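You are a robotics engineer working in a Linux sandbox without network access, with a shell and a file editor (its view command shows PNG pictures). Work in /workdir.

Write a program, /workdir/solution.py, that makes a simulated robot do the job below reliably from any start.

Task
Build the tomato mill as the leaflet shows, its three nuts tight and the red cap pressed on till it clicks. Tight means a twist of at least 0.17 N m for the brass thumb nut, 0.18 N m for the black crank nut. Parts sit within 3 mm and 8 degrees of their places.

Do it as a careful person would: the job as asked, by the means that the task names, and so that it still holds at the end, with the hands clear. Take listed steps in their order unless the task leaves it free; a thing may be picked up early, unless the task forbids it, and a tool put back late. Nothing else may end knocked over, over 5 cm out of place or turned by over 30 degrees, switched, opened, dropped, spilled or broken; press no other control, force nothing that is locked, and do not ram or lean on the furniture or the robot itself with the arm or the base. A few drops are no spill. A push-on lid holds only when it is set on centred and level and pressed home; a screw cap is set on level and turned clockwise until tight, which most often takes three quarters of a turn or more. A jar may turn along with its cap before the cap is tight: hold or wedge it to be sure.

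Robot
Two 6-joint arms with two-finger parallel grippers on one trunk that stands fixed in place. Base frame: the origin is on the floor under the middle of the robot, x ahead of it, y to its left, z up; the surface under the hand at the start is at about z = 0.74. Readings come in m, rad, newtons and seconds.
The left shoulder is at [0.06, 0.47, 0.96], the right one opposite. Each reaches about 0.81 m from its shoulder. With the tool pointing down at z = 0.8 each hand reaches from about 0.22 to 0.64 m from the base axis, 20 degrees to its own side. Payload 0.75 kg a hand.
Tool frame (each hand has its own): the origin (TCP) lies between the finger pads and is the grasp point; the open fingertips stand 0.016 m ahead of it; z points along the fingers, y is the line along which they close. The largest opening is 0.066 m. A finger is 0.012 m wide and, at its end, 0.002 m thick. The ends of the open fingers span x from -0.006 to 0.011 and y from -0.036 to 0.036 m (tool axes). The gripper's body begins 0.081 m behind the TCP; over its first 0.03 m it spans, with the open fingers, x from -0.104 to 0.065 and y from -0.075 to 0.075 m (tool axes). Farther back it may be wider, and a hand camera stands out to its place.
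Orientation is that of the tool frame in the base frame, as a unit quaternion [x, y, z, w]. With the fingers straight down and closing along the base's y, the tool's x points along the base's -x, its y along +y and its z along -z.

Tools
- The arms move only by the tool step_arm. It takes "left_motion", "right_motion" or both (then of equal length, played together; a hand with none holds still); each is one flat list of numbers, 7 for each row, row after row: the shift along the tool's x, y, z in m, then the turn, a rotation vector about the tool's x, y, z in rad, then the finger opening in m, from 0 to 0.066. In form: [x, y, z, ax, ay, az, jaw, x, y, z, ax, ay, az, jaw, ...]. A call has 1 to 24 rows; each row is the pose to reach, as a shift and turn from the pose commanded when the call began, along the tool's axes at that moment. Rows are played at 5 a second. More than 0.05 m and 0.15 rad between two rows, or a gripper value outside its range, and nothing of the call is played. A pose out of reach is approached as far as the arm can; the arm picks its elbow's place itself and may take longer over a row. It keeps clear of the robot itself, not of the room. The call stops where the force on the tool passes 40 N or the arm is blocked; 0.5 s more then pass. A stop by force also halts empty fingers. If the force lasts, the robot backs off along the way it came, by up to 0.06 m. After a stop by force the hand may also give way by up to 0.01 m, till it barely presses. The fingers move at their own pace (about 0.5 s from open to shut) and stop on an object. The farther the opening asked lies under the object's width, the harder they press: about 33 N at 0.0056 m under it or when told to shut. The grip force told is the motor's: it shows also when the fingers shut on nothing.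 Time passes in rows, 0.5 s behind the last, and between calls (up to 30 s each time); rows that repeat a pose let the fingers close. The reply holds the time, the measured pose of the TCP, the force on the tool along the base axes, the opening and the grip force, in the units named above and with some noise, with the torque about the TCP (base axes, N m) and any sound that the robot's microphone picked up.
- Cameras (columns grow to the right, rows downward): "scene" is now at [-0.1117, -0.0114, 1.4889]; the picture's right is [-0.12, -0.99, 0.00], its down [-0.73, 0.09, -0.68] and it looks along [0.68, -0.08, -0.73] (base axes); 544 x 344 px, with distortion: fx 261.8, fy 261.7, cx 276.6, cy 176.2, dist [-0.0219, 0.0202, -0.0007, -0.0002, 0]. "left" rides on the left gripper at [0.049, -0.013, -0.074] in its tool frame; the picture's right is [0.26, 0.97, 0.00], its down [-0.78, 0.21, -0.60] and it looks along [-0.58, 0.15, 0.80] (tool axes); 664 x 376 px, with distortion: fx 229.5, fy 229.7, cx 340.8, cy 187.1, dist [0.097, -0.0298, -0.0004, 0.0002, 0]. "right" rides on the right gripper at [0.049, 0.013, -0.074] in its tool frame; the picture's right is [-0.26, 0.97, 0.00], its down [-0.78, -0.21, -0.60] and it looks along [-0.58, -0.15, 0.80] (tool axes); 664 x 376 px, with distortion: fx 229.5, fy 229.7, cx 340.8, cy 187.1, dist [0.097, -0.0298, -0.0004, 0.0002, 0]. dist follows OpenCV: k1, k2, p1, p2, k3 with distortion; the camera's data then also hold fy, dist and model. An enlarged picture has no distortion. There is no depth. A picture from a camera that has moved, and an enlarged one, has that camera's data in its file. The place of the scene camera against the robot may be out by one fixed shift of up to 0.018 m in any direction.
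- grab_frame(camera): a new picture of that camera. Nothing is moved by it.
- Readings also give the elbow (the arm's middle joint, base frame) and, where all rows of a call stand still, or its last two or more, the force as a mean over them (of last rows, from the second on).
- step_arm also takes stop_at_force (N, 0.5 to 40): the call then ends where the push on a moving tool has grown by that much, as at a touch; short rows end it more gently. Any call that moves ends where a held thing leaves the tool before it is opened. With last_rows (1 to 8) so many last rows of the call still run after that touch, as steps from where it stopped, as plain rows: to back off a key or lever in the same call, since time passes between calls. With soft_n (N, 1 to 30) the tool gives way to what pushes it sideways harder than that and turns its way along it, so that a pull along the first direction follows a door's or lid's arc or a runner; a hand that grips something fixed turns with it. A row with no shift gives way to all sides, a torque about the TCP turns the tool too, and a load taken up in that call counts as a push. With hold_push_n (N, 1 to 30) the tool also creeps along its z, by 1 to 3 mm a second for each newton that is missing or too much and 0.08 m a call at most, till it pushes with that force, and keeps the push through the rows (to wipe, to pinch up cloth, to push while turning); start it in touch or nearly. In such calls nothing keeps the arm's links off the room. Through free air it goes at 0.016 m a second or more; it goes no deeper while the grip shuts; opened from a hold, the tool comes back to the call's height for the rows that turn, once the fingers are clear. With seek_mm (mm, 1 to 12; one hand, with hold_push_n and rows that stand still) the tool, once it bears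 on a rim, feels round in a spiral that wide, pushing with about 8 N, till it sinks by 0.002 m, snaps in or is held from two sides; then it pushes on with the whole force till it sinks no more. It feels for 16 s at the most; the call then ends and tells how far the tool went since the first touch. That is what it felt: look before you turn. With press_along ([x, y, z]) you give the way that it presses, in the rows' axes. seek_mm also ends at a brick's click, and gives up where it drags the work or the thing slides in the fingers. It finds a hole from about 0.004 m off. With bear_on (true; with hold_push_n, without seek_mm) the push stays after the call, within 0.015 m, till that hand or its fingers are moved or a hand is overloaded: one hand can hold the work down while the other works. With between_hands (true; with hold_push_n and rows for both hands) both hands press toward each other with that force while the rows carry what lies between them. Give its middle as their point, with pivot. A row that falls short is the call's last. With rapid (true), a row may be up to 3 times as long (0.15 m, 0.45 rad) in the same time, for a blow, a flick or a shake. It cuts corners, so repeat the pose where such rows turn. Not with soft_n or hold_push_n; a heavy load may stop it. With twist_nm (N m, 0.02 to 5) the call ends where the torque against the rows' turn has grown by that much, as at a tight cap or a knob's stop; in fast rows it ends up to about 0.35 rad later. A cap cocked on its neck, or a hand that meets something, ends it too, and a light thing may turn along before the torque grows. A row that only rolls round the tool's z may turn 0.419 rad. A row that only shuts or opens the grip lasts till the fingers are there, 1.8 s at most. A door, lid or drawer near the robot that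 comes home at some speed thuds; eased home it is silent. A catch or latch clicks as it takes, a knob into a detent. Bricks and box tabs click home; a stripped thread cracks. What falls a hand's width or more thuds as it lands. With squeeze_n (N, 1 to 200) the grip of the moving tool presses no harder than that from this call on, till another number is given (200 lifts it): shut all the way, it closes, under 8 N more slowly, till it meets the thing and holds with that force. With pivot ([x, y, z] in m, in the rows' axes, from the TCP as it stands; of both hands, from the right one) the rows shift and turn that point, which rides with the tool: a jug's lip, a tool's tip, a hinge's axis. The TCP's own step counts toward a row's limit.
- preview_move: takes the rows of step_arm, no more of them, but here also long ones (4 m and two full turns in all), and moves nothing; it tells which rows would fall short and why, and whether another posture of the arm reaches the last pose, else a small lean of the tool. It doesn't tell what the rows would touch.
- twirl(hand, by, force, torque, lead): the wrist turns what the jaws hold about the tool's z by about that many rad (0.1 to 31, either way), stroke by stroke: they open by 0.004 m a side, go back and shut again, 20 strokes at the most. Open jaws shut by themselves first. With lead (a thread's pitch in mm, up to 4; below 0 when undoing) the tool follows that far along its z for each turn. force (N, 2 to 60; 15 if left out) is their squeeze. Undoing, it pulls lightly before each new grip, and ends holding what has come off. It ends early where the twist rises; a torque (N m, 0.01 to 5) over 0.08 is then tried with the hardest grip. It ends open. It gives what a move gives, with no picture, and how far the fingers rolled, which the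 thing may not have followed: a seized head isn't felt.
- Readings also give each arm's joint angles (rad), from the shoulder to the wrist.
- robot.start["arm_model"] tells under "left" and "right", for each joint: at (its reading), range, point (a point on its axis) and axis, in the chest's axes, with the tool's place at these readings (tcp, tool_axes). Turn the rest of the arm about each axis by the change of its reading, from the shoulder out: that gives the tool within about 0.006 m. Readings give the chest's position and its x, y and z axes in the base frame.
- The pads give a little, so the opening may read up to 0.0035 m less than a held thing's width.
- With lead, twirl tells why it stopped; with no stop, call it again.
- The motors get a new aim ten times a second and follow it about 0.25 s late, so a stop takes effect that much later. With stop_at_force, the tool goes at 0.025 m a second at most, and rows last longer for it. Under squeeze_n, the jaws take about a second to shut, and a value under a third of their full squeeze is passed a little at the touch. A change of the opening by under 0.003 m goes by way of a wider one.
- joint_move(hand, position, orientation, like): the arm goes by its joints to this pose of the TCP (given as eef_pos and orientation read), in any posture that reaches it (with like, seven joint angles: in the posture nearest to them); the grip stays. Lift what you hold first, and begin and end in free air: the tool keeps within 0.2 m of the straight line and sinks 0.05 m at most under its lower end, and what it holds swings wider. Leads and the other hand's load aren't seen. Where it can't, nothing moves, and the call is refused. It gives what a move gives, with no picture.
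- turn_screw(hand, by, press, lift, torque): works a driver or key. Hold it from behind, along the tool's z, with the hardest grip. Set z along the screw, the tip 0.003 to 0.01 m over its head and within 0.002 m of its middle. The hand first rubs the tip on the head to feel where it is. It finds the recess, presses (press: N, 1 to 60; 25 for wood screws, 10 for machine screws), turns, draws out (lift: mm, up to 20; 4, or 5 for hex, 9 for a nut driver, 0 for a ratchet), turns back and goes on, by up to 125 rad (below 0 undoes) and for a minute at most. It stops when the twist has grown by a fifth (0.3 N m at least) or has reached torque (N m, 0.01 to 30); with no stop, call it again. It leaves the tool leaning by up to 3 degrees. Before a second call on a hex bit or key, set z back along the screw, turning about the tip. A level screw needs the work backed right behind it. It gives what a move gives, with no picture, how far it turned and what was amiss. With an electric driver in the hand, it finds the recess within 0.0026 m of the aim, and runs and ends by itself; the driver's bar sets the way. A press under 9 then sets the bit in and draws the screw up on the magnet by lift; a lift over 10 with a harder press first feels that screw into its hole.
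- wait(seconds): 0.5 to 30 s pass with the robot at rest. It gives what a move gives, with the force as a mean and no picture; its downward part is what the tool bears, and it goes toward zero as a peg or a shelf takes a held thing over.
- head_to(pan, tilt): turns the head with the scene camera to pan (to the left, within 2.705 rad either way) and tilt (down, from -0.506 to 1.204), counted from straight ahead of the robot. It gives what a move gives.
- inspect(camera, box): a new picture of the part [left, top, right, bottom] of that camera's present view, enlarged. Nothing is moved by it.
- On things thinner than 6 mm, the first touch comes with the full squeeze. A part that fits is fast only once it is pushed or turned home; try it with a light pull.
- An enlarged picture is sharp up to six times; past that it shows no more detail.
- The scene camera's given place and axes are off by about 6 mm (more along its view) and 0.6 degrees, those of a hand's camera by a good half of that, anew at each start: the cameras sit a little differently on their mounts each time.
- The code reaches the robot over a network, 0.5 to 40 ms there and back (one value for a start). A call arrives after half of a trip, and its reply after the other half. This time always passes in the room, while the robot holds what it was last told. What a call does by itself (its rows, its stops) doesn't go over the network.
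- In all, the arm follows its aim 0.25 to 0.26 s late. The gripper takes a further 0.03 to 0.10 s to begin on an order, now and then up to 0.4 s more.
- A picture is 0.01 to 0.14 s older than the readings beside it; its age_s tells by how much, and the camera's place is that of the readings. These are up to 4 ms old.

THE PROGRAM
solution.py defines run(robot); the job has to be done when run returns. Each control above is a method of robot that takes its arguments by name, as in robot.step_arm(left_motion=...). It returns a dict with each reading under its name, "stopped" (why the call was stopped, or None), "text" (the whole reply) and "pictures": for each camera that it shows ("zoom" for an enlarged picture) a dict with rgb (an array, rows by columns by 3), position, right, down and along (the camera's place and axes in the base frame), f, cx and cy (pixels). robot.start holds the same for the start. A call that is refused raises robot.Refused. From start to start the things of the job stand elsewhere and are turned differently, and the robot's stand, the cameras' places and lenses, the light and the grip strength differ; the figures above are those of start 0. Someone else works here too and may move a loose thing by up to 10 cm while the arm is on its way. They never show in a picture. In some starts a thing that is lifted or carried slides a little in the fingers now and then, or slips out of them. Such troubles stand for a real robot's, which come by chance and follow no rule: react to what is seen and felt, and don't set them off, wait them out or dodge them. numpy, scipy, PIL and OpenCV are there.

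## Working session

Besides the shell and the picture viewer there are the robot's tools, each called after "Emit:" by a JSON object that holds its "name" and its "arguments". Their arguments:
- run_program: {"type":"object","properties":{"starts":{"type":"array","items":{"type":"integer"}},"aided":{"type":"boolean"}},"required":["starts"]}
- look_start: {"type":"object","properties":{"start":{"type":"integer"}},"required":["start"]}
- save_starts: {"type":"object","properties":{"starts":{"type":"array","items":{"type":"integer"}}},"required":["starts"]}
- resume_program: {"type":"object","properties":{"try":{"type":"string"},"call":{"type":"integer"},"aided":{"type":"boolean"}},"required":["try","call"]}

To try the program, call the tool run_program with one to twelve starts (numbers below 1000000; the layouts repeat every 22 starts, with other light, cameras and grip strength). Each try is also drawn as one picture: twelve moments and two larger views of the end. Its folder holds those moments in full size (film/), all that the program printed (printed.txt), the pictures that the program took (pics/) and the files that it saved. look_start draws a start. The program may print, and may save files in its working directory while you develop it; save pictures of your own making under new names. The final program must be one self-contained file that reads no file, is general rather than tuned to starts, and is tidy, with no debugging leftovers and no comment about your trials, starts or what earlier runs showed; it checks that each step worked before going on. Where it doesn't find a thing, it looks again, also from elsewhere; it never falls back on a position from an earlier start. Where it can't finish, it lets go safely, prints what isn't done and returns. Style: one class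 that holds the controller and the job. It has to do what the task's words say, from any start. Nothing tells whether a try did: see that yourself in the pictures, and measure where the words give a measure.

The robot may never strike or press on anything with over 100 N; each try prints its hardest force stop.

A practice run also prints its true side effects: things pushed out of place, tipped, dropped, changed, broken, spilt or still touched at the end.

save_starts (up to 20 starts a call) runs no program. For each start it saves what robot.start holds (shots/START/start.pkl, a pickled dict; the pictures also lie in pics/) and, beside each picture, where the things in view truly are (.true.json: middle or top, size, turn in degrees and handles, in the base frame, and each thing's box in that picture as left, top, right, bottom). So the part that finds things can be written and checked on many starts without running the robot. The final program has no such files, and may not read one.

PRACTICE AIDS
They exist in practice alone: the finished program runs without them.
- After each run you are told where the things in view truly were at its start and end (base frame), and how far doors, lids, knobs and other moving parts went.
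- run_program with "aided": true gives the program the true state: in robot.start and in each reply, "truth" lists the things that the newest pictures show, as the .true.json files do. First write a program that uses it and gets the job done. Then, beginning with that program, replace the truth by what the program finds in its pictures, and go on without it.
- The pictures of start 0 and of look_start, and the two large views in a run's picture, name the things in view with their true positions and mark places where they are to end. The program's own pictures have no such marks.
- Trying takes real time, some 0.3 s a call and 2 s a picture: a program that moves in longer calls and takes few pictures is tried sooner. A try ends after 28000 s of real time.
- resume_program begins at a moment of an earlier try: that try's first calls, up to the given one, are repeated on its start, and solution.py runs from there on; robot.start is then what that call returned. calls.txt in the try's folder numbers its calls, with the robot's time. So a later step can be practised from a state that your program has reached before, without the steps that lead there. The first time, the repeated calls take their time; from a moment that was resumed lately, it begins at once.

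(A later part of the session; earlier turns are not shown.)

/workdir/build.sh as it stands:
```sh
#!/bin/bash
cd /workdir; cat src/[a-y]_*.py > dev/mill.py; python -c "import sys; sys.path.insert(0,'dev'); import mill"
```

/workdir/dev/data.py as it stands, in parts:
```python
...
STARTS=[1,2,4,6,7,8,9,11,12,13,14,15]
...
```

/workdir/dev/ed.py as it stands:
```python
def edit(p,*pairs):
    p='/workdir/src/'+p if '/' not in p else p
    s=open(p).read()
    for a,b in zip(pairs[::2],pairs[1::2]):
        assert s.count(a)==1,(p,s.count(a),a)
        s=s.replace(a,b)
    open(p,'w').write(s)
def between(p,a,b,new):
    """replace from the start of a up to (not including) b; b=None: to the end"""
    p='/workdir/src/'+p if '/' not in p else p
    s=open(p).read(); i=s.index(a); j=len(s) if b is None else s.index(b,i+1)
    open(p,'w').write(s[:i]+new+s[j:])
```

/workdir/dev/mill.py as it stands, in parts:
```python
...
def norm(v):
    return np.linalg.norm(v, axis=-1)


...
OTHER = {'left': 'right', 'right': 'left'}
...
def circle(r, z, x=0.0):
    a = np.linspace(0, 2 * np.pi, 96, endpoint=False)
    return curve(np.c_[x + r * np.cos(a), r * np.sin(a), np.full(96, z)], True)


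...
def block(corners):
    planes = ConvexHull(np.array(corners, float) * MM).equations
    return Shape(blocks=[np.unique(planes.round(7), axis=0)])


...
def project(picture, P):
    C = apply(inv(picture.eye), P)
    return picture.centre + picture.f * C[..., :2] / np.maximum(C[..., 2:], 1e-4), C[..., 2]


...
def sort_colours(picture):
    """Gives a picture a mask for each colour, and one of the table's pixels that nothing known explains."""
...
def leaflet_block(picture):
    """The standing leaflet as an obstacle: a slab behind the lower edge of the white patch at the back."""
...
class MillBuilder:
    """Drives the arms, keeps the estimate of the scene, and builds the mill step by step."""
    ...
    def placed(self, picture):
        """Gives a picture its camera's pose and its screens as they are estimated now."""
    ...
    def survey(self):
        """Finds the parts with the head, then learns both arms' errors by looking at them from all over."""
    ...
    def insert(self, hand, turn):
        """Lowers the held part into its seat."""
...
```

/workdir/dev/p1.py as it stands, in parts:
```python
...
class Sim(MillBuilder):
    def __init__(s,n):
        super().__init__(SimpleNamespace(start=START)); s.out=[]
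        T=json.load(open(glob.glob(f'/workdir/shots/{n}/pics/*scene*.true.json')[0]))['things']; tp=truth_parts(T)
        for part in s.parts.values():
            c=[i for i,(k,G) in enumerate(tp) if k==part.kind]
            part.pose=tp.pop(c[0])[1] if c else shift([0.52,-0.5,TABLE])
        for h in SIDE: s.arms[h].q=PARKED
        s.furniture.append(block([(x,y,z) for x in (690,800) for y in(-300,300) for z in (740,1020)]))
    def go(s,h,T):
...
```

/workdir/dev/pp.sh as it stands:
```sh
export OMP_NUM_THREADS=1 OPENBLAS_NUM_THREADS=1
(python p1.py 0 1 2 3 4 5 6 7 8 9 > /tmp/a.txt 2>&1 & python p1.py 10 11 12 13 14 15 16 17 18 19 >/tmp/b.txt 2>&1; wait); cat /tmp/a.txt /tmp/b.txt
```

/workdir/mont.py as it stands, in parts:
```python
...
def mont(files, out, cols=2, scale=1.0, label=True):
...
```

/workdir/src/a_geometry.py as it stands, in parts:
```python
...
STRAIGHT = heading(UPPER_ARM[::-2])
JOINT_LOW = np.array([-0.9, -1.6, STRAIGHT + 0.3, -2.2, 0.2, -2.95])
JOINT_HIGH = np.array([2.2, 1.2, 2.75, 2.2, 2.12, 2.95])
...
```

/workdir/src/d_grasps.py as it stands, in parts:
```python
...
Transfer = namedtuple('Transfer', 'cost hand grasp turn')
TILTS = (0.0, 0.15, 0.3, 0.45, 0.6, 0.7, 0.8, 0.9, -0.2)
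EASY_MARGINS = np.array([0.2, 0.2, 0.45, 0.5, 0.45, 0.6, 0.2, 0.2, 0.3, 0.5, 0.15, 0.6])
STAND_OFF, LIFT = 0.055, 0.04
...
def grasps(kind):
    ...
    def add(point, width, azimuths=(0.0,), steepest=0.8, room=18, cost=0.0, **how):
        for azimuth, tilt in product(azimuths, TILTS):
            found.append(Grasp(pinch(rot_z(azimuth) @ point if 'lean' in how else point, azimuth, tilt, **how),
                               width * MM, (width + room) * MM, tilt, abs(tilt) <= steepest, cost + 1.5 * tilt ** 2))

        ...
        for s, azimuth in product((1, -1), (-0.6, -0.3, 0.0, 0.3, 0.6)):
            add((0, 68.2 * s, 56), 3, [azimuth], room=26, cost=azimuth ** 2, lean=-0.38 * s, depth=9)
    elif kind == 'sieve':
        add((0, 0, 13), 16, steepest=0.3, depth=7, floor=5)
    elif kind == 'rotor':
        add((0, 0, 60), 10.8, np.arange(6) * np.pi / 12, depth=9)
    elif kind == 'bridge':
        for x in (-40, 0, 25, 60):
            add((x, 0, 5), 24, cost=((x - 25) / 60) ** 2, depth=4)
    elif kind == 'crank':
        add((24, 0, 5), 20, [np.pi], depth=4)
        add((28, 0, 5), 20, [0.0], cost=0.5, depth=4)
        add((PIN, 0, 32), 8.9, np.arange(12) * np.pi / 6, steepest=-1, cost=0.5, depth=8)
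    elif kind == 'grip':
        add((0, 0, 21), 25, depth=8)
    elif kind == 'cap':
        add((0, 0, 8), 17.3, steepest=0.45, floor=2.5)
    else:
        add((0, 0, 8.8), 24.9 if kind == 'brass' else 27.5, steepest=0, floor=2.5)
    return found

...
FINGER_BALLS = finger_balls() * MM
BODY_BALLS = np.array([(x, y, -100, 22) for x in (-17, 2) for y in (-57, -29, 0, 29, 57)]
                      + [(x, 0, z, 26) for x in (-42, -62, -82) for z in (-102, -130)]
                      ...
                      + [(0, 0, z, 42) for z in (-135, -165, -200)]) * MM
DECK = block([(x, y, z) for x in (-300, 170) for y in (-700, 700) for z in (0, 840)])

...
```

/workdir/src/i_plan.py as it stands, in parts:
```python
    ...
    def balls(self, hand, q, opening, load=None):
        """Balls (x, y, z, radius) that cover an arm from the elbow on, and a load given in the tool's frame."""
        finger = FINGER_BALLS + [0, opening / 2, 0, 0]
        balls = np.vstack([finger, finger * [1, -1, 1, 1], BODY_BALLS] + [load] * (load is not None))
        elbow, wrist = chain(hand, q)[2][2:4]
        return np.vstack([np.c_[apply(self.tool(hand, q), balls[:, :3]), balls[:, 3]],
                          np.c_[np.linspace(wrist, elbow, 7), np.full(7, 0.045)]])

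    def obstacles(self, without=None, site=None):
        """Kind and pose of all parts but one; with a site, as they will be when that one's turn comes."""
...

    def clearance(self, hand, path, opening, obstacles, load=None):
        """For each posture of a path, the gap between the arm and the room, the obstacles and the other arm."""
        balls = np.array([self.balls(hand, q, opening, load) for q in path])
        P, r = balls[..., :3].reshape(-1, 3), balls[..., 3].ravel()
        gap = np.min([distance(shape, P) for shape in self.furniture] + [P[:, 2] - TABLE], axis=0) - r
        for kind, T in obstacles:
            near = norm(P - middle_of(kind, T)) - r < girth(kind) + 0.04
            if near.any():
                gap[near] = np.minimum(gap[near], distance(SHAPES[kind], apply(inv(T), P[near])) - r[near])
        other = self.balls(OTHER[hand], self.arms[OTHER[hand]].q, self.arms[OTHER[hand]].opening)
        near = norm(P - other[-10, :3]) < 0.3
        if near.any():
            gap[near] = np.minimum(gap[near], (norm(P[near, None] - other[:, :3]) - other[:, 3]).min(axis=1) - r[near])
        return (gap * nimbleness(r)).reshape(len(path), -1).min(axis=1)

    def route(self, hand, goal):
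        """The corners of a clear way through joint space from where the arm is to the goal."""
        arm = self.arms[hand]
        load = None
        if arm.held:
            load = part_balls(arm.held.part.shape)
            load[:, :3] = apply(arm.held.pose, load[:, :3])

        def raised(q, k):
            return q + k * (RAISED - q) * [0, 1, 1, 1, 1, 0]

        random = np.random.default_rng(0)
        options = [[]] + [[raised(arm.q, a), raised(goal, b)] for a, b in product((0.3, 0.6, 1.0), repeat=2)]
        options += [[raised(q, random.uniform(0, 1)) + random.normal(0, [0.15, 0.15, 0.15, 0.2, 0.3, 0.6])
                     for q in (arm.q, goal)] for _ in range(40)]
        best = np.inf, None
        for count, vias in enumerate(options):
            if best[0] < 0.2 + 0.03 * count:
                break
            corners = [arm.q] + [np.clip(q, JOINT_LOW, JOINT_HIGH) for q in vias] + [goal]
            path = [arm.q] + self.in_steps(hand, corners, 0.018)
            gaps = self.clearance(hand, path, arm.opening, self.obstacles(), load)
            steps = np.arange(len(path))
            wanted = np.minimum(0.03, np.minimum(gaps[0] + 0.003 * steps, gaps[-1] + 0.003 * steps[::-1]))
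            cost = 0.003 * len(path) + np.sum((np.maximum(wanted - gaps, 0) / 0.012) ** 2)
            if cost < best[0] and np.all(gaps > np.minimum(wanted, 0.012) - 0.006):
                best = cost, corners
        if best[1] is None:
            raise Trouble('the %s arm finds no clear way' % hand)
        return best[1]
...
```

```bash
cd /workdir; python - <<'EOF'
import sys; sys.path.insert(0,'dev')
from ed import *
edit('i_plan.py',"opening, obstacles, load=None):","opening, obstacles, load=None, other=None):",
'''the gap between the arm and the room, the obstacles and the other arm."""''','''the gap between the arm and the room, the obstacles and other balls."""''',
"""        other = self.balls(OTHER[hand], self.arms[OTHER[hand]].q, self.arms[OTHER[hand]].opening)
        near = norm(P - other[-10, :3]) < 0.3
""","""        near = np.zeros(len(P), bool) if other is None else norm(P - other[-10, :3]) < 0.3
""","self.obstacles(), load)","self.obstacles(), load, other)",
"        load = None\n","        load, other = None, self.balls(OTHER[hand], self.arms[OTHER[hand]].q, self.arms[OTHER[hand]].opening)\n")
EOF
./build.sh; cd dev; bash pp.sh
```

```text
0 r0.2[bri>54,-57] r0.3[bra>55,-27] r0.5[cra>33,-59] DRAGr9 DRAGr5 (45,-9,-96>36,-4,-57) | l0.3:bow0 r0.4:hop0 l0.3:sie1 l0.7:rot1 r0.2:bri0 r0.0:bra0 l0.0:bra0 r0.2:cra1 r0.0:bla0 r0.2:gri0 r0.0:cap0 4s
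1 r0.2[bri>49,-60] r0.5[bra>57,-24] l0.7[bra>57,25] DRAGr9 DRAGr5 (46,-14,-75>36,-4,-55) | l0.3:bow0 r0.4:hop0 l0.3:sie1 l0.3:rot0 r0.2:bri0 r0.0:bra0 l0.0:bra0 r0.2:cra0 r0.0:bla1 FAIL there is no way to bring the grip to the mill 3s
2 r0.2[bri>59,-54] l0.0[bra>42,25] r0.6[bra>55,-19] r0.5[cra>30,-22] DRAGr9 DRAGr4 (45,-6,93>37,-3,129) | l0.3:bow0 r0.4:hop0 l0.3:sie1 l0.3:rot0 r0.2:bri0 l0.0:bra0 r0.0:bra0 r0.0:cra1 r0.0:bla0 l0.7:gri1 FAIL there is no way to bring the cap to the mill 4s
3 l0.2[bri>57,55] r0.7[bla>27,15] DRAGr9 DRAGl4 (44,0,-95>40,5,-113) | l0.3:bow0 r0.4:hop0 l0.0:sie0 l0.3:rot0 l0.2:bri0 r0.0:bra0 l0.0:bra0 r0.2[cra>38,-29] r0.0[cra>30,-24] r0.0[cra>30,-32] r0.0[cra>30,-42] FAIL there is no way to bring the crank to the mill 14s
4 r0.2[bri>39,-60] r0.0[gri>30,-17] r0.3[bra>60,-39] DRAGr9 DRAGr9 (46,-5,-82>36,-4,-82) | l0.3:bow0 r0.4:hop0 l0.3:sie1 l0.5:rot1 r0.2:bri0 r0.0:bra0 l0.0:bra0 r0.3:cra0 r0.0:bla0 r0.2:gri1 r0.0:cap0 4s
5 r0.2[bri>57,-47] r0.6[cap>54,-9] DRAGl9 DRAGl9 DRAGl4 DRAGl1 (46,3,89>30,0,49) | l0.3:bow0 r0.4:hop0 l0.0:sie0 l0.0:rot0 r0.2:bri0 l0.0:bra0 FAIL there is no way to bring the second brass nut to the mill 9s
6 l0.3[bow>45,15] l0.2[bri>32,35] r0.0[gri>30,-17] r0.5[cap>52,-32] DRAGr9 DRAGr9 DRAGl4 (53,-20,-10>35,-5,-37) | l0.3:bow0 r0.4:hop0 l0.3:sie1 l0.5:rot0 l0.2:bri1 r0.0:bra0 l0.0:bra0 r0.0:cra1 r0.0:bla0 r0.2:gri0 r0.0:cap0 4s
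7 r0.2[bri>54,-39] l0.3[bra>52,17] DRAGr9 DRAGr5 (47,-12,0>34,-5,-18) | l0.3:bow0 r0.4:hop0 l0.3:sie1 l0.5:rot1 r0.2:bri0 r0.0:bra0 l0.0:bra0 r0.2:cra0 r0.0:bla0 l0.3:gri0 r0.0:cap0 2s
8 r0.2[bri>32,-52] r0.0[bra>50,-12] DRAGl9 DRAGl9 DRAGl9 DRAGl5 DRAGl2 (53,3,131>31,0,142) | l0.3:bow0 r0.4:hop0 l0.0:sie0 l0.2:rot0 r0.2:bri0 l0.0:bra0 r0.0:bra0 r0.0:cra1 r0.0:bla0 l0.3:gri0 l0.3:cap0 3s
9 l0.2[bri>59,50] r0.0[bra>27,-14] r0.8[cra>53,-52] DRAGr9 DRAGl7 r0.4[hop>34,-29] DRAGr3 (45,6,96>35,-1,91) | l0.3:bow0 r0.4:hop0 l0.2:sie0 r0.8:rot2 l0.3:bri0 l0.0:bra1 r0.0:bra1 r0.0:cra0 r0.0:bla0 l0.2:gri0 r0.0:cap0 5s
10 r0.2[bri>47,-60] l0.6[bra>50,12] DRAGr9 DRAGr2 (43,-9,-11>37,-4,-38) | l0.3:bow0 r0.4:hop0 l0.3:sie1 l0.6:rot1 r0.2:bri0 r0.0:bra0 l0.0:bra0 r0.2:cra0 r0.0:bla0 r0.2:gri0 r0.2:cap0 3s
11 l0.5[bri>54,22] r0.0[bra>57,-27] r0.0[gri>50,-34] DRAGr9 DRAGr9 DRAGl8 (42,-20,179>33,-6,163) | l0.3:bow0 r0.4:hop0 l0.3:sie1 l0.6:rot1 l0.5:bri1 l0.0:bra0 r0.0:bra0 r0.7:cra2 r0.0:bla0 r0.0:gri0 r0.0:cap0 2s
12 r0.3[bra>52,-17] r0.0[bla>32,-22] DRAGl6 DRAGr2 (41,-5,-84>36,-3,-78) | r0.3:bow0 r0.4:hop0 l0.3:sie1 l0.3:rot0 FAIL there is no way to bring the bridge to the mill 74s
13 r0.2[bri>57,-44] r0.6[cra>53,-9] DRAGl9 DRAGl9 l0.3[bow>45,32] DRAGl9 DRAGl7 DRAGl2 (52,26,-150>33,0,-139) | l0.3:bow0 r0.4:hop0 l0.2:sie0 l0.5:rot1 r0.2:bri0 r0.0:bra0 l0.0:bra1 r0.5:cra1 r0.0:bla0 l0.2:gri0 r0.3:cap0 4s
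14 r0.2[bri>59,-47] r0.6[bra>60,-34] l0.3[bra>60,35] r0.5[bla>55,-19] DRAGl9 r0.2[cap>49,-12] DRAGl5 DRAGr3 (45,5,-90>35,-2,-107) | l0.3:bow0 r0.4:hop0 l0.2:sie0 l0.3:rot0 r0.2:bri0 r0.0:bra0 l0.0:bra0 r0.7:cra3 r0.0:bla0 l0.5:gri1 r0.2:cap0 5s
15 l0.3[bow>32,17] l0.3[bri>49,37] DRAGr9 DRAGr9 DRAGr7 DRAGr6 (46,-16,-106>35,-3,-112) | l0.3:bow0 r0.4:hop0 l0.2:sie0 r0.6:rot1 l0.2:bri1 r0.0:bra0 l0.0:bra0 r0.2:cra0 r0.0:bla0 r0.5:gri1 l0.5:cap1 3s
16 l0.5[bra>52,15] r0.6[bla>30,15] l0.0[bla>37,22] DRAGr9 (39,2,-89>35,6,-122) | l0.3:bow0 r0.4:hop0 l0.0:sie0 l0.0:rot0 l0.2:bri2 l0.0:bra0 l0.0:bra0 r0.0[cra>38,-42] r0.0[cra>33,-47] r0.0[cra>30,-39] r0.0[cra>28,-32] FAIL there is no way to bring the crank to the mill 17s
17 r0.2[bri>32,-29] l0.2[bra>25,5] r0.7[cap>54,-22] DRAGr9 DRAGr9 (46,-5,-88>37,-3,-88) | l0.3:bow0 r0.4:hop0 l0.3:sie1 l0.5:rot1 r0.2:bri1 r0.0:bra1 l0.0:bra0 r0.3:cra1 r0.0:bla0 l0.5:gri0 r0.3:cap0 4s
18 l0.6[bla>52,15] l0.3[gri>60,17] (39,5,-90>39,5,-90) | l0.3:bow0 r0.4:hop0 l0.2:sie0 l0.2:rot0 l0.0:bri2 r0.0:bra0 l0.0:bra0 r0.6:cra1 l0.0:bla0 l0.3:gri0 r0.3:cap0 2s
19 r0.2[bri>59,-60] l0.0[gri>25,7] r0.7[bra>57,-29] DRAGr9 DRAGr6 (44,-9,-88>34,-5,-49) | l0.3:bow0 r0.4:hop0 l0.3:sie1 l0.3:rot0 r0.2:bri0 r0.0:bra0 r0.0:bra0 l0.6:cra2 r0.0:bla0 l0.5:gri0 r0.2:cap0 4s
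```

```bash
cd /workdir/dev; cat > p3.py <<'EOF'
from u4 import *
MillBuilder.note=None
P,tp,D=survey(12)
m=MillBuilder(SimpleNamespace(start=D['start']))
ims=[]
for i in (0,11,14,15,17,8):
    p=m.placed(P[i]); im=cv2.resize(p.rgb[:,:,::-1],(664,376) if i else (544,344)).copy(); im=np.clip(im*1.6,0,255).astype(np.uint8)
    for (x,z),c in (((0.17,0.84),(0,255,255)),((0.15,0.833),(0,255,0)),((0.2,0.74),(255,0,255))):
        uv,d=project(p,np.array([(x,y,z) for y in np.arange(-0.6,0.6,0.02)]))
        for a in uv[d>0.02]: cv2.circle(im,tuple(np.clip(a,-999,9999).astype(int).tolist()),1,c,-1)
    ims.append(im)
mont(ims,'/workdir/v/a.png',2)
EOF
python p3.py
```

```text
(no output)
```

View /workdir/v/a.png

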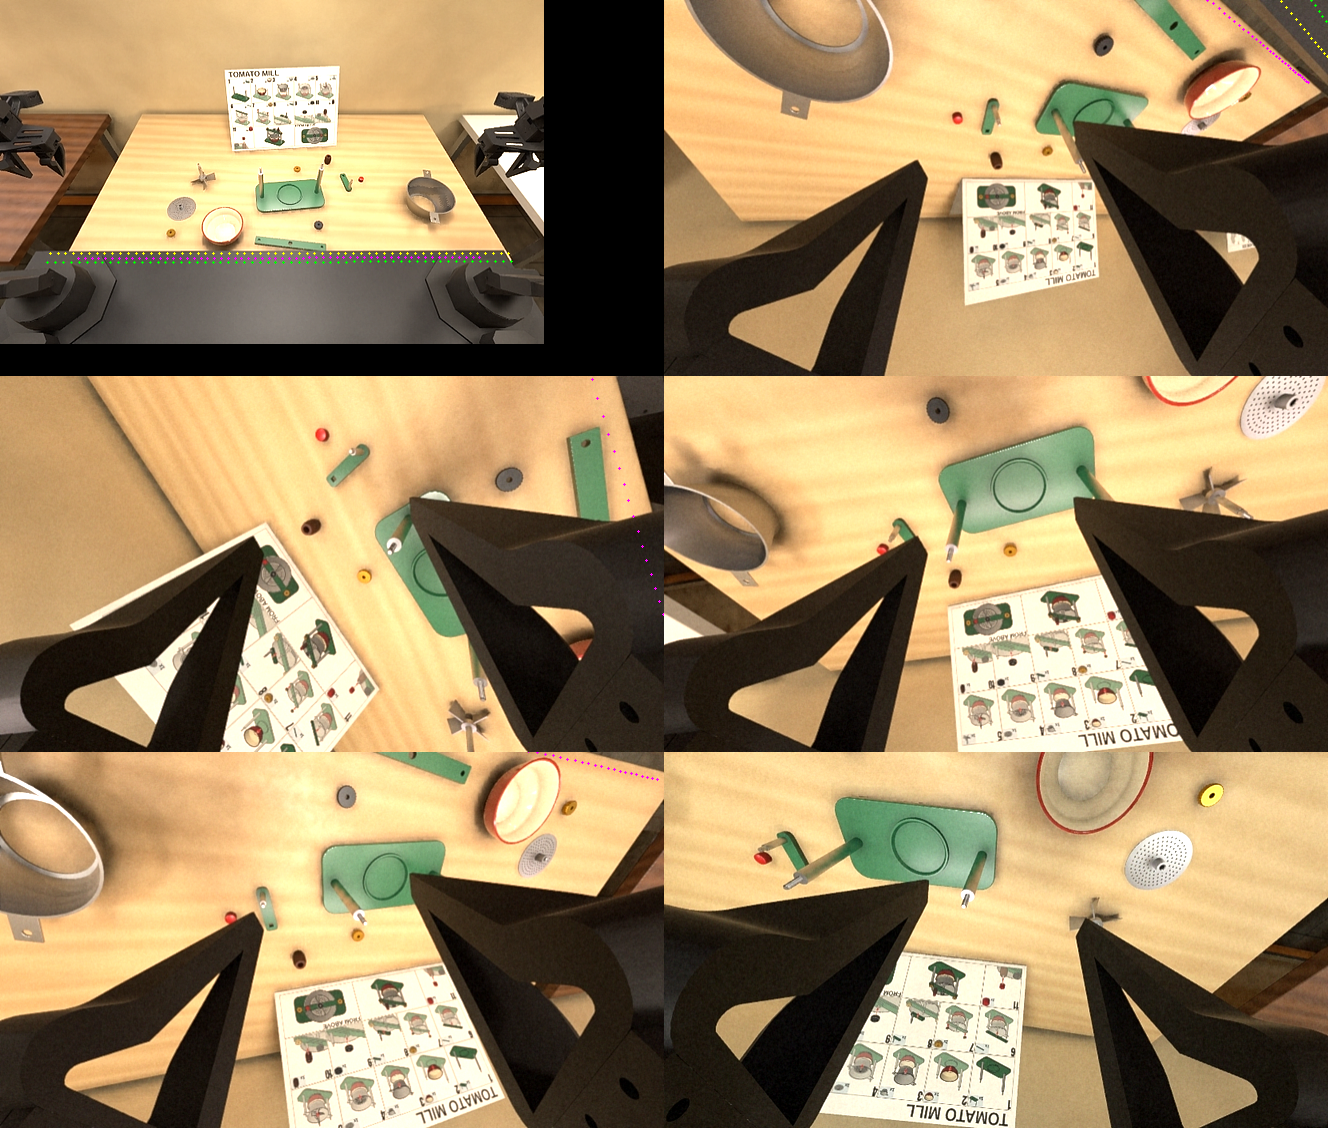

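```bash
cd /workdir; python - <<'EOF'
import sys; sys.path.insert(0,'dev')
from ed import *
edit('d_grasps.py',"[(x, y, -100, 22) for x in (-17, 2) for y in (-57, -29, 0, 29, 57)]","[(x, y, -97, 16) for x in (-21, 6) for y in np.linspace(-61, 61, 7)]",
"(-300, 170)","(-300, 175)","(0, 840)","(0, 833)",
"np.arange(12) * np.pi / 6, steepest=-1, cost=0.5, depth=8)","np.arange(24) * np.pi / 12, cost=2.0, depth=8)",
"0.8, 0.9, -0.2)","0.8, 0.9, 1.0, -0.2)",
"""            add((x, 0, 5), 24, cost=((x - 25) / 60) ** 2, depth=4)
""","""            add((x, 0, 5), 24, cost=((x - 25) / 60) ** 2, depth=4)
        for lean in (-0.12, 0.12):
            add((0, 0, 7), 24, steepest=-1, cost=2.0, lean=lean, depth=4)
""")
edit('a_geometry.py',"-2.2, 0.2, -2.95","-2.2, 0.12, -2.95")
edit('d_grasps.py',"0.5, 0.45, 0.6, 0.2","0.5, 0.53, 0.6, 0.2")
edit('/workdir/dev/p1.py',"s.furniture.append(block([(x,y,z) for x in (690,800) for y in(-300,300) for z in (740,1020)]))","""if n in STARTS:
            p=survey(n)[0][0]; sort_colours(p); s.furniture.append(leaflet_block(p))
        else: s.furniture.append(block([(x,y,z) for x in (690,800) for y in(-200,200) for z in (740,1020)]))""")
EOF
./build.sh; cd dev; bash pp.sh | cut -c1-260
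```

```text
0 r0.2[bri>54,-57] r0.2[bra>55,-27] DRAGr9 DRAGr5 (45,-9,-96>36,-4,-57) | l0.3:bow0 r0.4:hop0 l0.3:sie1 l0.7:rot1 r0.2:bri0 r0.0:bra0 l0.0:bra0 r0.5:cra3 r0.0:bla0 r0.2:gri0 r0.0:cap0 4s
1 r0.2[bri>49,-60] r0.5[bra>57,-24] l0.5[bra>57,25] DRAGr9 DRAGr5 (46,-14,-75>36,-4,-55) | l0.3:bow0 r0.4:hop0 l0.3:sie1 l0.3:rot0 r0.2:bri0 r0.0:bra0 l0.0:bra0 r0.2:cra0 r0.0:bla1 FAIL there is no way to bring the grip to the mill 4s
2 r0.2[bri>59,-54] l0.0[bra>42,25] r0.6[bra>55,-19] DRAGr9 DRAGr4 (45,-6,93>37,-3,129) | l0.3:bow0 r0.4:hop0 l0.3:sie1 l0.3:rot0 r0.2:bri0 l0.0:bra0 r0.0:bra0 r0.5:cra2 r0.0:bla0 l0.6:gri1 FAIL there is no way to bring the cap to the mill 5s
3 l0.2[bri>57,55] r0.7[bla>27,15] DRAGr9 DRAGl4 (44,0,-95>40,5,-113) | l0.3:bow0 r0.4:hop0 l0.0:sie0 l0.3:rot0 l0.2:bri0 r0.0:bra0 l0.0:bra0 r0.6:cra3 l0.0:bla0 l0.5:gri1 r0.5:cap1 4s
4 r0.2[bri>39,-60] r0.0[gri>30,-17] r0.2[bra>60,-39] DRAGr9 DRAGr9 (46,-5,-82>36,-4,-82) | l0.3:bow0 r0.4:hop0 l0.3:sie1 l0.5:rot1 r0.2:bri0 r0.0:bra0 l0.0:bra0 r0.8:cra2 r0.0:bla0 r0.2:gri0 r0.0:cap0 5s
5 r0.2[bri>57,-47] r0.5[bra>60,-32] r0.6[cap>54,-9] DRAGl9 DRAGl9 DRAGl4 DRAGl1 (46,3,89>30,0,49) | l0.3:bow0 r0.4:hop0 l0.0:sie0 l0.0:rot0 r0.2:bri0 l0.0:bra0 r0.0:bra0 r0.2:cra1 r0.0:bla0 r0.2:gri0 r0.3:cap0 4s
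6 l0.3[bow>45,15] l0.2[bri>32,35] r0.0[gri>30,-17] r0.5[cap>52,-32] DRAGr9 DRAGr9 DRAGl4 (53,-20,-10>35,-5,-37) | l0.3:bow0 r0.4:hop0 l0.3:sie1 l0.5:rot0 l0.2:bri1 r0.0:bra0 l0.0:bra0 r0.0:cra1 r0.0:bla0 r0.2:gri0 r0.0:cap0 4s
7 r0.2[bri>57,-39] l0.3[bra>52,17] DRAGr9 DRAGr5 (47,-12,0>34,-5,-18) | l0.3:bow0 r0.4:hop0 l0.3:sie1 l0.5:rot1 r0.2:bri0 r0.0:bra0 l0.0:bra0 r0.2:cra0 r0.0:bla0 l0.3:gri0 r0.0:cap0 2s
8 r0.2[bri>59,-32] r0.0[bra>50,-12] DRAGl9 DRAGl9 DRAGl9 DRAGl5 DRAGl2 (53,3,131>31,0,142) | l0.3:bow0 r0.4:hop0 l0.0:sie0 l0.2:rot0 r0.2:bri1 l0.0:bra0 r0.0:bra0 r0.0:cra1 r0.0:bla0 l0.3:gri0 l0.3:cap0 3s
9 l0.2[bri>59,50] r0.0[bra>27,-14] DRAGl9 DRAGl7 r0.4[hop>34,-29] DRAGr3 (45,6,96>35,-1,91) | l0.3:bow0 r0.4:hop0 l0.2:sie0 r0.8:rot2 l0.3:bri0 l0.0:bra1 r0.0:bra1 r0.7:cra2 r0.0:bla0 l0.2:gri0 r0.0:cap0 4s
10 r0.2[bri>47,-60] l0.6[bra>50,12] DRAGr9 DRAGr2 (43,-9,-11>37,-4,-38) | l0.3:bow0 r0.4:hop0 l0.3:sie1 l0.5:rot0 r0.2:bri0 r0.0:bra0 l0.0:bra0 r0.2:cra0 r0.0:bla0 r0.2:gri0 r0.2:cap0 3s
11 r0.2[bri>57,-37] r0.0[bra>50,-34] r0.0[gri>45,-39] DRAGr9 DRAGr9 DRAGl8 (42,-20,179>33,-6,163) | l0.3:bow0 r0.4:hop0 l0.3:sie1 l0.6:rot1 r0.2:bri0 l0.0:bra0 r0.0:bra0 r0.7:cra2 r0.0:bla0 r0.0:gri0 r0.0:cap0 3s
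12 l0.2[bri>59,45] r0.3[bra>52,-17] r0.0[bla>32,-22] DRAGl6 DRAGr2 (41,-5,-84>36,-3,-78) | l0.3:bow0 r0.4:hop0 l0.3:sie1 l0.3:rot0 l0.3:bri1 r0.0:bra0 l0.0:bra0 r0.2:cra0 r0.0:bla0 r0.2:gri0 r0.0:cap0 6s
13 r0.2[bri>57,-44] DRAGl9 DRAGl9 l0.3[bow>45,32] DRAGl9 DRAGl7 DRAGl2 (52,26,-150>33,0,-139) | l0.3:bow0 r0.4:hop0 l0.2:sie0 l0.5:rot1 r0.2:bri0 r0.0:bra0 l0.0:bra1 r0.6:cra3 r0.0:bla0 l0.5:gri1 r0.3:cap0 4s
14 r0.2[bri>59,-47] r0.3[bra>60,-34] l0.2[bra>60,35] r0.5[bla>55,-19] DRAGl9 r0.2[cap>49,-12] DRAGl5 DRAGl3 (45,5,-90>35,-2,-107) | l0.3:bow0 r0.4:hop0 l0.2:sie0 l0.3:rot0 r0.2:bri0 r0.0:bra0 l0.0:bra0 r0.7:cra3 r0.0:bla0 l0.6:gri1 r0.2:cap0 5s
15 l0.3[bow>32,17] l0.3[bri>49,37] DRAGr9 DRAGr9 DRAGr7 DRAGr6 (46,-16,-106>35,-3,-112) | l0.3:bow0 r0.4:hop0 l0.2:sie0 r0.5:rot1 l0.2:bri1 r0.0:bra0 l0.0:bra0 r0.2:cra0 r0.0:bla0 r0.3:gri0 l0.5:cap0 3s
16 l0.5[bra>52,15] r0.5[bla>22,-7] l0.3[bla>40,32] DRAGr9 (39,2,-89>35,6,-122) | l0.3:bow0 r0.4:hop0 l0.0:sie0 l0.0:rot0 l0.0:bri2 l0.0:bra0 l0.0:bra0 r0.5:cra3 l0.0:bla0 r0.5:gri0 r0.5:cap0 4s
17 r0.2[bri>32,-29] l0.2[bra>25,5] r0.7[cap>54,-22] DRAGr9 DRAGr9 (46,-5,-88>37,-3,-88) | l0.3:bow0 r0.4:hop0 l0.3:sie1 l0.5:rot1 r0.2:bri1 r0.0:bra1 l0.0:bra0 r0.3:cra1 r0.0:bla0 l0.5:gri0 r0.3:cap0 3s
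18 l0.6[bla>52,15] l0.3[gri>60,17] (39,5,-90>39,5,-90) | l0.3:bow0 r0.4:hop0 l0.2:sie0 l0.2:rot0 l0.0:bri1 r0.0:bra0 l0.0:bra0 r0.6:cra1 l0.0:bla0 l0.3:gri0 r0.3:cap0 2s
19 r0.2[bri>59,-60] l0.0[gri>25,7] r0.7[bra>57,-29] DRAGr9 DRAGr6 (44,-9,-88>34,-5,-49) | l0.3:bow0 r0.4:hop0 l0.3:sie1 l0.3:rot0 r0.2:bri0 r0.0:bra0 r0.0:bra0 l0.6:cra2 r0.0:bla0 l0.5:gri0 r0.2:cap0 4s
```

```bash
cd /workdir; head -12 runs/011_start1/calls.txt | cut -c1-200; tail -3 runs/011_start1/calls.txt | cut -c1-200; ls runs/011_start1/pics | head -12; cat runs/010_start0/printed.txt | head -30 | cut -c1-250
```

```text
1 4.0 s step_arm
2 6.1 s step_arm
3 7.3 s head_to
4 7.3 s inspect
5 7.3 s inspect
6 7.4 s inspect
7 7.5 s inspect
8 7.5 s inspect
9 9.8 s step_arm
10 9.9 s inspect
11 10.9 s step_arm
12 11.8 s step_arm
137 149.9 s step_arm
138 150.0 s inspect
139 152.1 s step_arm
000_left.json
000_left.png
000_right.json
000_right.png
000_scene.json
000_scene.png
005_zoom.json
005_zoom.png
006_zoom.json
006_zoom.png
007_zoom.json
007_zoom.png
STOP stopped in row 4 (right hand): the force on the tool passed its limit at 40 N (the readings are from after the stop); the commanded pose is now the measured one
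```

```bash
cd /workdir; ls; ls src dev runs; wc -l src/*.py; cat build.sh; cat src/a_geometry.py
```

```text
build.sh
dev
mont.py
pics
runs
shots
solution.py
src
start0
v
dev:
006_start0.pkl
006_start10.pkl
006_start3.pkl
006_start8.pkl
007_start16.pkl
007_start18.pkl
__pycache__
ba.py
ctl.py
data.py
dims.json
drv.py
ed.py
kin.py
logs.py
mill.py
p1.py
p2.py
p3.py
pp.sh
shapes.py
t1.py
t2.py
t3.py
t4.py
t5.py
t6.py
t7.py
u1.py
u2.py
u3.py
u4.py
u5.py
u6.py
u7.py
u8.py
vis.py

runs:
002_start1
003_start0
004_start0
005_start0
006_start0
006_start10
006_start3
006_start8
007_start16
007_start18
008_start0
008_start5
009_start0
010_start0
011_start1
011_start11
011_start12
011_start13
011_start14
011_start15
011_start2
011_start4
011_start6
011_start7
011_start8
011_start9
012_start0
013_start0
014_start0
014_start1
014_start2

src:
a_geometry.py
b_shapes.py
c_vision.py
d_grasps.py
e_tables.py
f_find.py
g_class.py
h_look.py
i_plan.py
j_move.py
k_hands.py
m_job.py
  196 src/a_geometry.py
  173 src/b_shapes.py
  151 src/c_vision.py
  108 src/d_grasps.py
   95 src/e_tables.py
  107 src/f_find.py
  150 src/g_class.py
  152 src/h_look.py
  221 src/i_plan.py
  115 src/j_move.py
  100 src/k_hands.py
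   72 src/m_job.py
 1640 total
#!/bin/bash
cd /workdir; cat src/[a-y]_*.py > dev/mill.py; python -c "import sys; sys.path.insert(0,'dev'); import mill"
"""Builds the tomato mill with two soft arms, guided by the head camera and the hand cameras.

All poses are 4 x 4 matrices in the base frame unless their name says otherwise. The head camera
finds the parts; every later picture refines one Kalman filter over the parts' poses and the
errors of the arms' readings. Each part is fetched by a planned grasp, measured in the fingers,
lowered into its seat and looked at again before the next step begins.
"""
from collections import namedtuple
from itertools import product
from types import SimpleNamespace

import cv2
import numpy as np
from scipy.spatial import ConvexHull
from scipy.spatial.transform import Rotation

MM = 0.001
TABLE = 0.74
X, Y, Z = np.eye(3)


# ---------------------------------------------------------------- poses

def rot_x(a):
    c, s = np.cos(a), np.sin(a)
    return np.array([[1.0, 0, 0], [0, c, -s], [0, s, c]])


def rot_y(a):
    c, s = np.cos(a), np.sin(a)
    return np.array([[c, 0, s], [0, 1.0, 0], [-s, 0, c]])


def rot_z(a):
    c, s = np.cos(a), np.sin(a)
    return np.array([[c, -s, 0], [s, c, 0], [0, 0, 1.0]])


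def rot(vector):
    return cv2.Rodrigues(np.array(vector, float))[0]


def rotvec(R):
    return Rotation.from_matrix(R).as_rotvec()


def pose(R=None, p=(0, 0, 0)):
    T = np.eye(4)
    if R is not None:
        T[:3, :3] = R
    T[:3, 3] = p
    return T


def shift(p):
    return pose(None, p)


def spin(a):
    return pose(rot_z(a))


def inv(T):
    return pose(T[:3, :3].T, -T[:3, :3].T @ T[:3, 3])


def apply(T, P):
    return np.asarray(P) @ T[:3, :3].T + T[:3, 3]


def norm(v):
    return np.linalg.norm(v, axis=-1)


def unit(v):
    return v / (norm(v)[..., None] + 1e-12)


def wrap(a, period=2 * np.pi):
    return (a + period / 2) % period - period / 2


def heading(v):
    return np.arctan2(v[1], v[0])


def angle(u, v):
    return np.arccos(np.clip(unit(u) @ unit(v), -1, 1))


def twist(A, B):
    """The shift of the origin and the turn that lead from pose A to pose B."""
    return np.r_[B[:3, 3] - A[:3, 3], rotvec(B[:3, :3] @ A[:3, :3].T)]


def nudged(T, x, pivot=None):
    """T shifted by x[:3] and turned by x[3:] about the pivot, which is its origin by default."""
    pivot = T[:3, 3] if pivot is None else pivot
    R = rot(x[3:])
    return pose(R, pivot + x[:3] - R @ pivot) @ T


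def lever(source, target):
    """Turns a small move about the point source into the same move about the point target."""
    A = np.eye(6)
    A[:3, 3:] = np.cross(np.eye(3), target - source).T
    return A


def gap_to_line(P, a, b):
    """How far the points P lie from the stretch between a and b."""
    t = np.clip(((P - a) * (b - a)).sum(axis=-1) / (norm(b - a) ** 2 + 1e-12), 0, 1)
    return norm(P - a - t[..., None] * (b - a))


def spread(*sigmas):
    """A covariance from six deviations: three in mm, three in degrees."""
    return np.diag(np.r_[np.array(sigmas[:3]) * MM, np.radians(sigmas[3:])] ** 2)


# ---------------------------------------------------------------- the arms

SIDE = {'left': -1.0, 'right': 1.0}
OTHER = {'left': 'right', 'right': 'left'}
UPPER_ARM, FOREARM, HAND = np.array([0.05955, 0, 0.3]), 0.3, 0.1997
STRAIGHT = heading(UPPER_ARM[::-2])
JOINT_LOW = np.array([-0.9, -1.6, STRAIGHT + 0.3, -2.2, 0.12, -2.95])
JOINT_HIGH = np.array([2.2, 1.2, 2.75, 2.2, 2.12, 2.95])
OPEN = 0.066


def shoulder(hand):
    return np.array([0.06, -0.47 * SIDE[hand], 0.96])


def chain(hand, q):
    """The tool's pose, and the axis and a point on the axis of each joint."""
    s, base = SIDE[hand], shoulder(hand)
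    waist = rot_z(s * q[0])
    elbow = base + waist @ rot_y(q[1]) @ UPPER_ARM
    forearm = waist @ rot_y(q[1] + q[2])
    wrist = elbow + forearm[:, 2] * FOREARM
    rolled = forearm @ rot_z(s * q[3])
    R = rolled @ rot_y(q[4]) @ rot_z(s * q[5])
    axes = np.array([s * Z, waist[:, 1], waist[:, 1], s * forearm[:, 2], rolled[:, 1], s * R[:, 2]])
    return pose(R, wrist + R[:, 2] * HAND), axes, np.array([base, base, elbow, wrist, wrist, wrist])


def forward(hand, q):
    return chain(hand, q)[0]


def jacobian(hand, q):
    T, axes, points = chain(hand, q)
    return np.vstack([np.cross(axes, T[:3, 3] - points).T, axes.T])


def inverse(hand, T):
    """The joint angles for one or many tool poses, with the elbow up; NaN where they lie out of reach."""
    s, upper = SIDE[hand], np.hypot(UPPER_ARM[0], UPPER_ARM[2])
    x, y, z = np.moveaxis(T[..., :3, 3] - T[..., :3, 2] * HAND - shoulder(hand), -1, 0)
    cosine = (x * x + y * y + z * z - upper ** 2 - FOREARM ** 2) / (2 * upper * FOREARM)
    bend, waist = np.arccos(np.where(np.abs(cosine) < 1, cosine, np.nan)), np.arctan2(y, x)
    lift = np.arctan2(np.hypot(x, y), z) - np.arctan2(FOREARM * np.sin(bend), upper + FOREARM * cosine)
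    cw, sw, cp, sp = np.cos(waist), np.sin(waist), np.cos(lift + bend), np.sin(lift + bend)
    forearm = np.stack([cw * cp, sw * cp, -sp, -sw, cw, 0 * cw, cw * sp, sw * sp, cp], axis=-1)
    M = forearm.reshape(*np.shape(x), 3, 3) @ T[..., :3, :3]
    return np.stack([s * waist, lift - STRAIGHT, bend + STRAIGHT, s * np.arctan2(M[..., 1, 2], M[..., 0, 2]),
                     np.arccos(np.clip(M[..., 2, 2], -1, 1)), s * np.arctan2(M[..., 2, 1], -M[..., 2, 0])], axis=-1)


def joint_loads(hand, q, force=np.zeros(3)):
    """The torques on the joints from the arm's own weight and from a force on the tool."""
    T, axes, points = chain(hand, q)
    places = np.array([0.35 * points[1] + 0.65 * points[2], (points[2] + points[3]) / 2,
                       apply(T, [-0.01, 0, -0.105]), T[:3, 3]])
    forces = np.array([-7.8 * Z, -7.4 * Z, -7.6 * Z, force])
    borne = np.arange(6)[:, None] <= np.array([1, 3, 5, 5])
    moments = np.cross(places - points[:, None], forces)
    return np.einsum('jkx,jx,jk->j', moments, axes, borne)


def pointing(hand, p, tilt=0.0, roll=0.0, lean=0.0):
    """A tool pose at p that points down, tilted away from the shoulder and leaning to one side."""
    s = SIDE[hand]
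    return pose(rot_z(heading(p - shoulder(hand))) @ rot_x(s * lean) @ rot_y(np.pi - tilt) @ rot_z(s * roll), p)


def camera_mount(hand):
    """The nominal pose of a hand's camera in its tool frame."""
    s = SIDE[hand]
    along = unit(np.array([-0.5770, -0.1528 * s, 0.8023]))
    down = unit(np.cross(along, [-0.2558 * s, 0.9667, 0]))
    return pose(np.c_[np.cross(down, along), down, along], [0.0485, 0.01285 * s, -0.0734])
```

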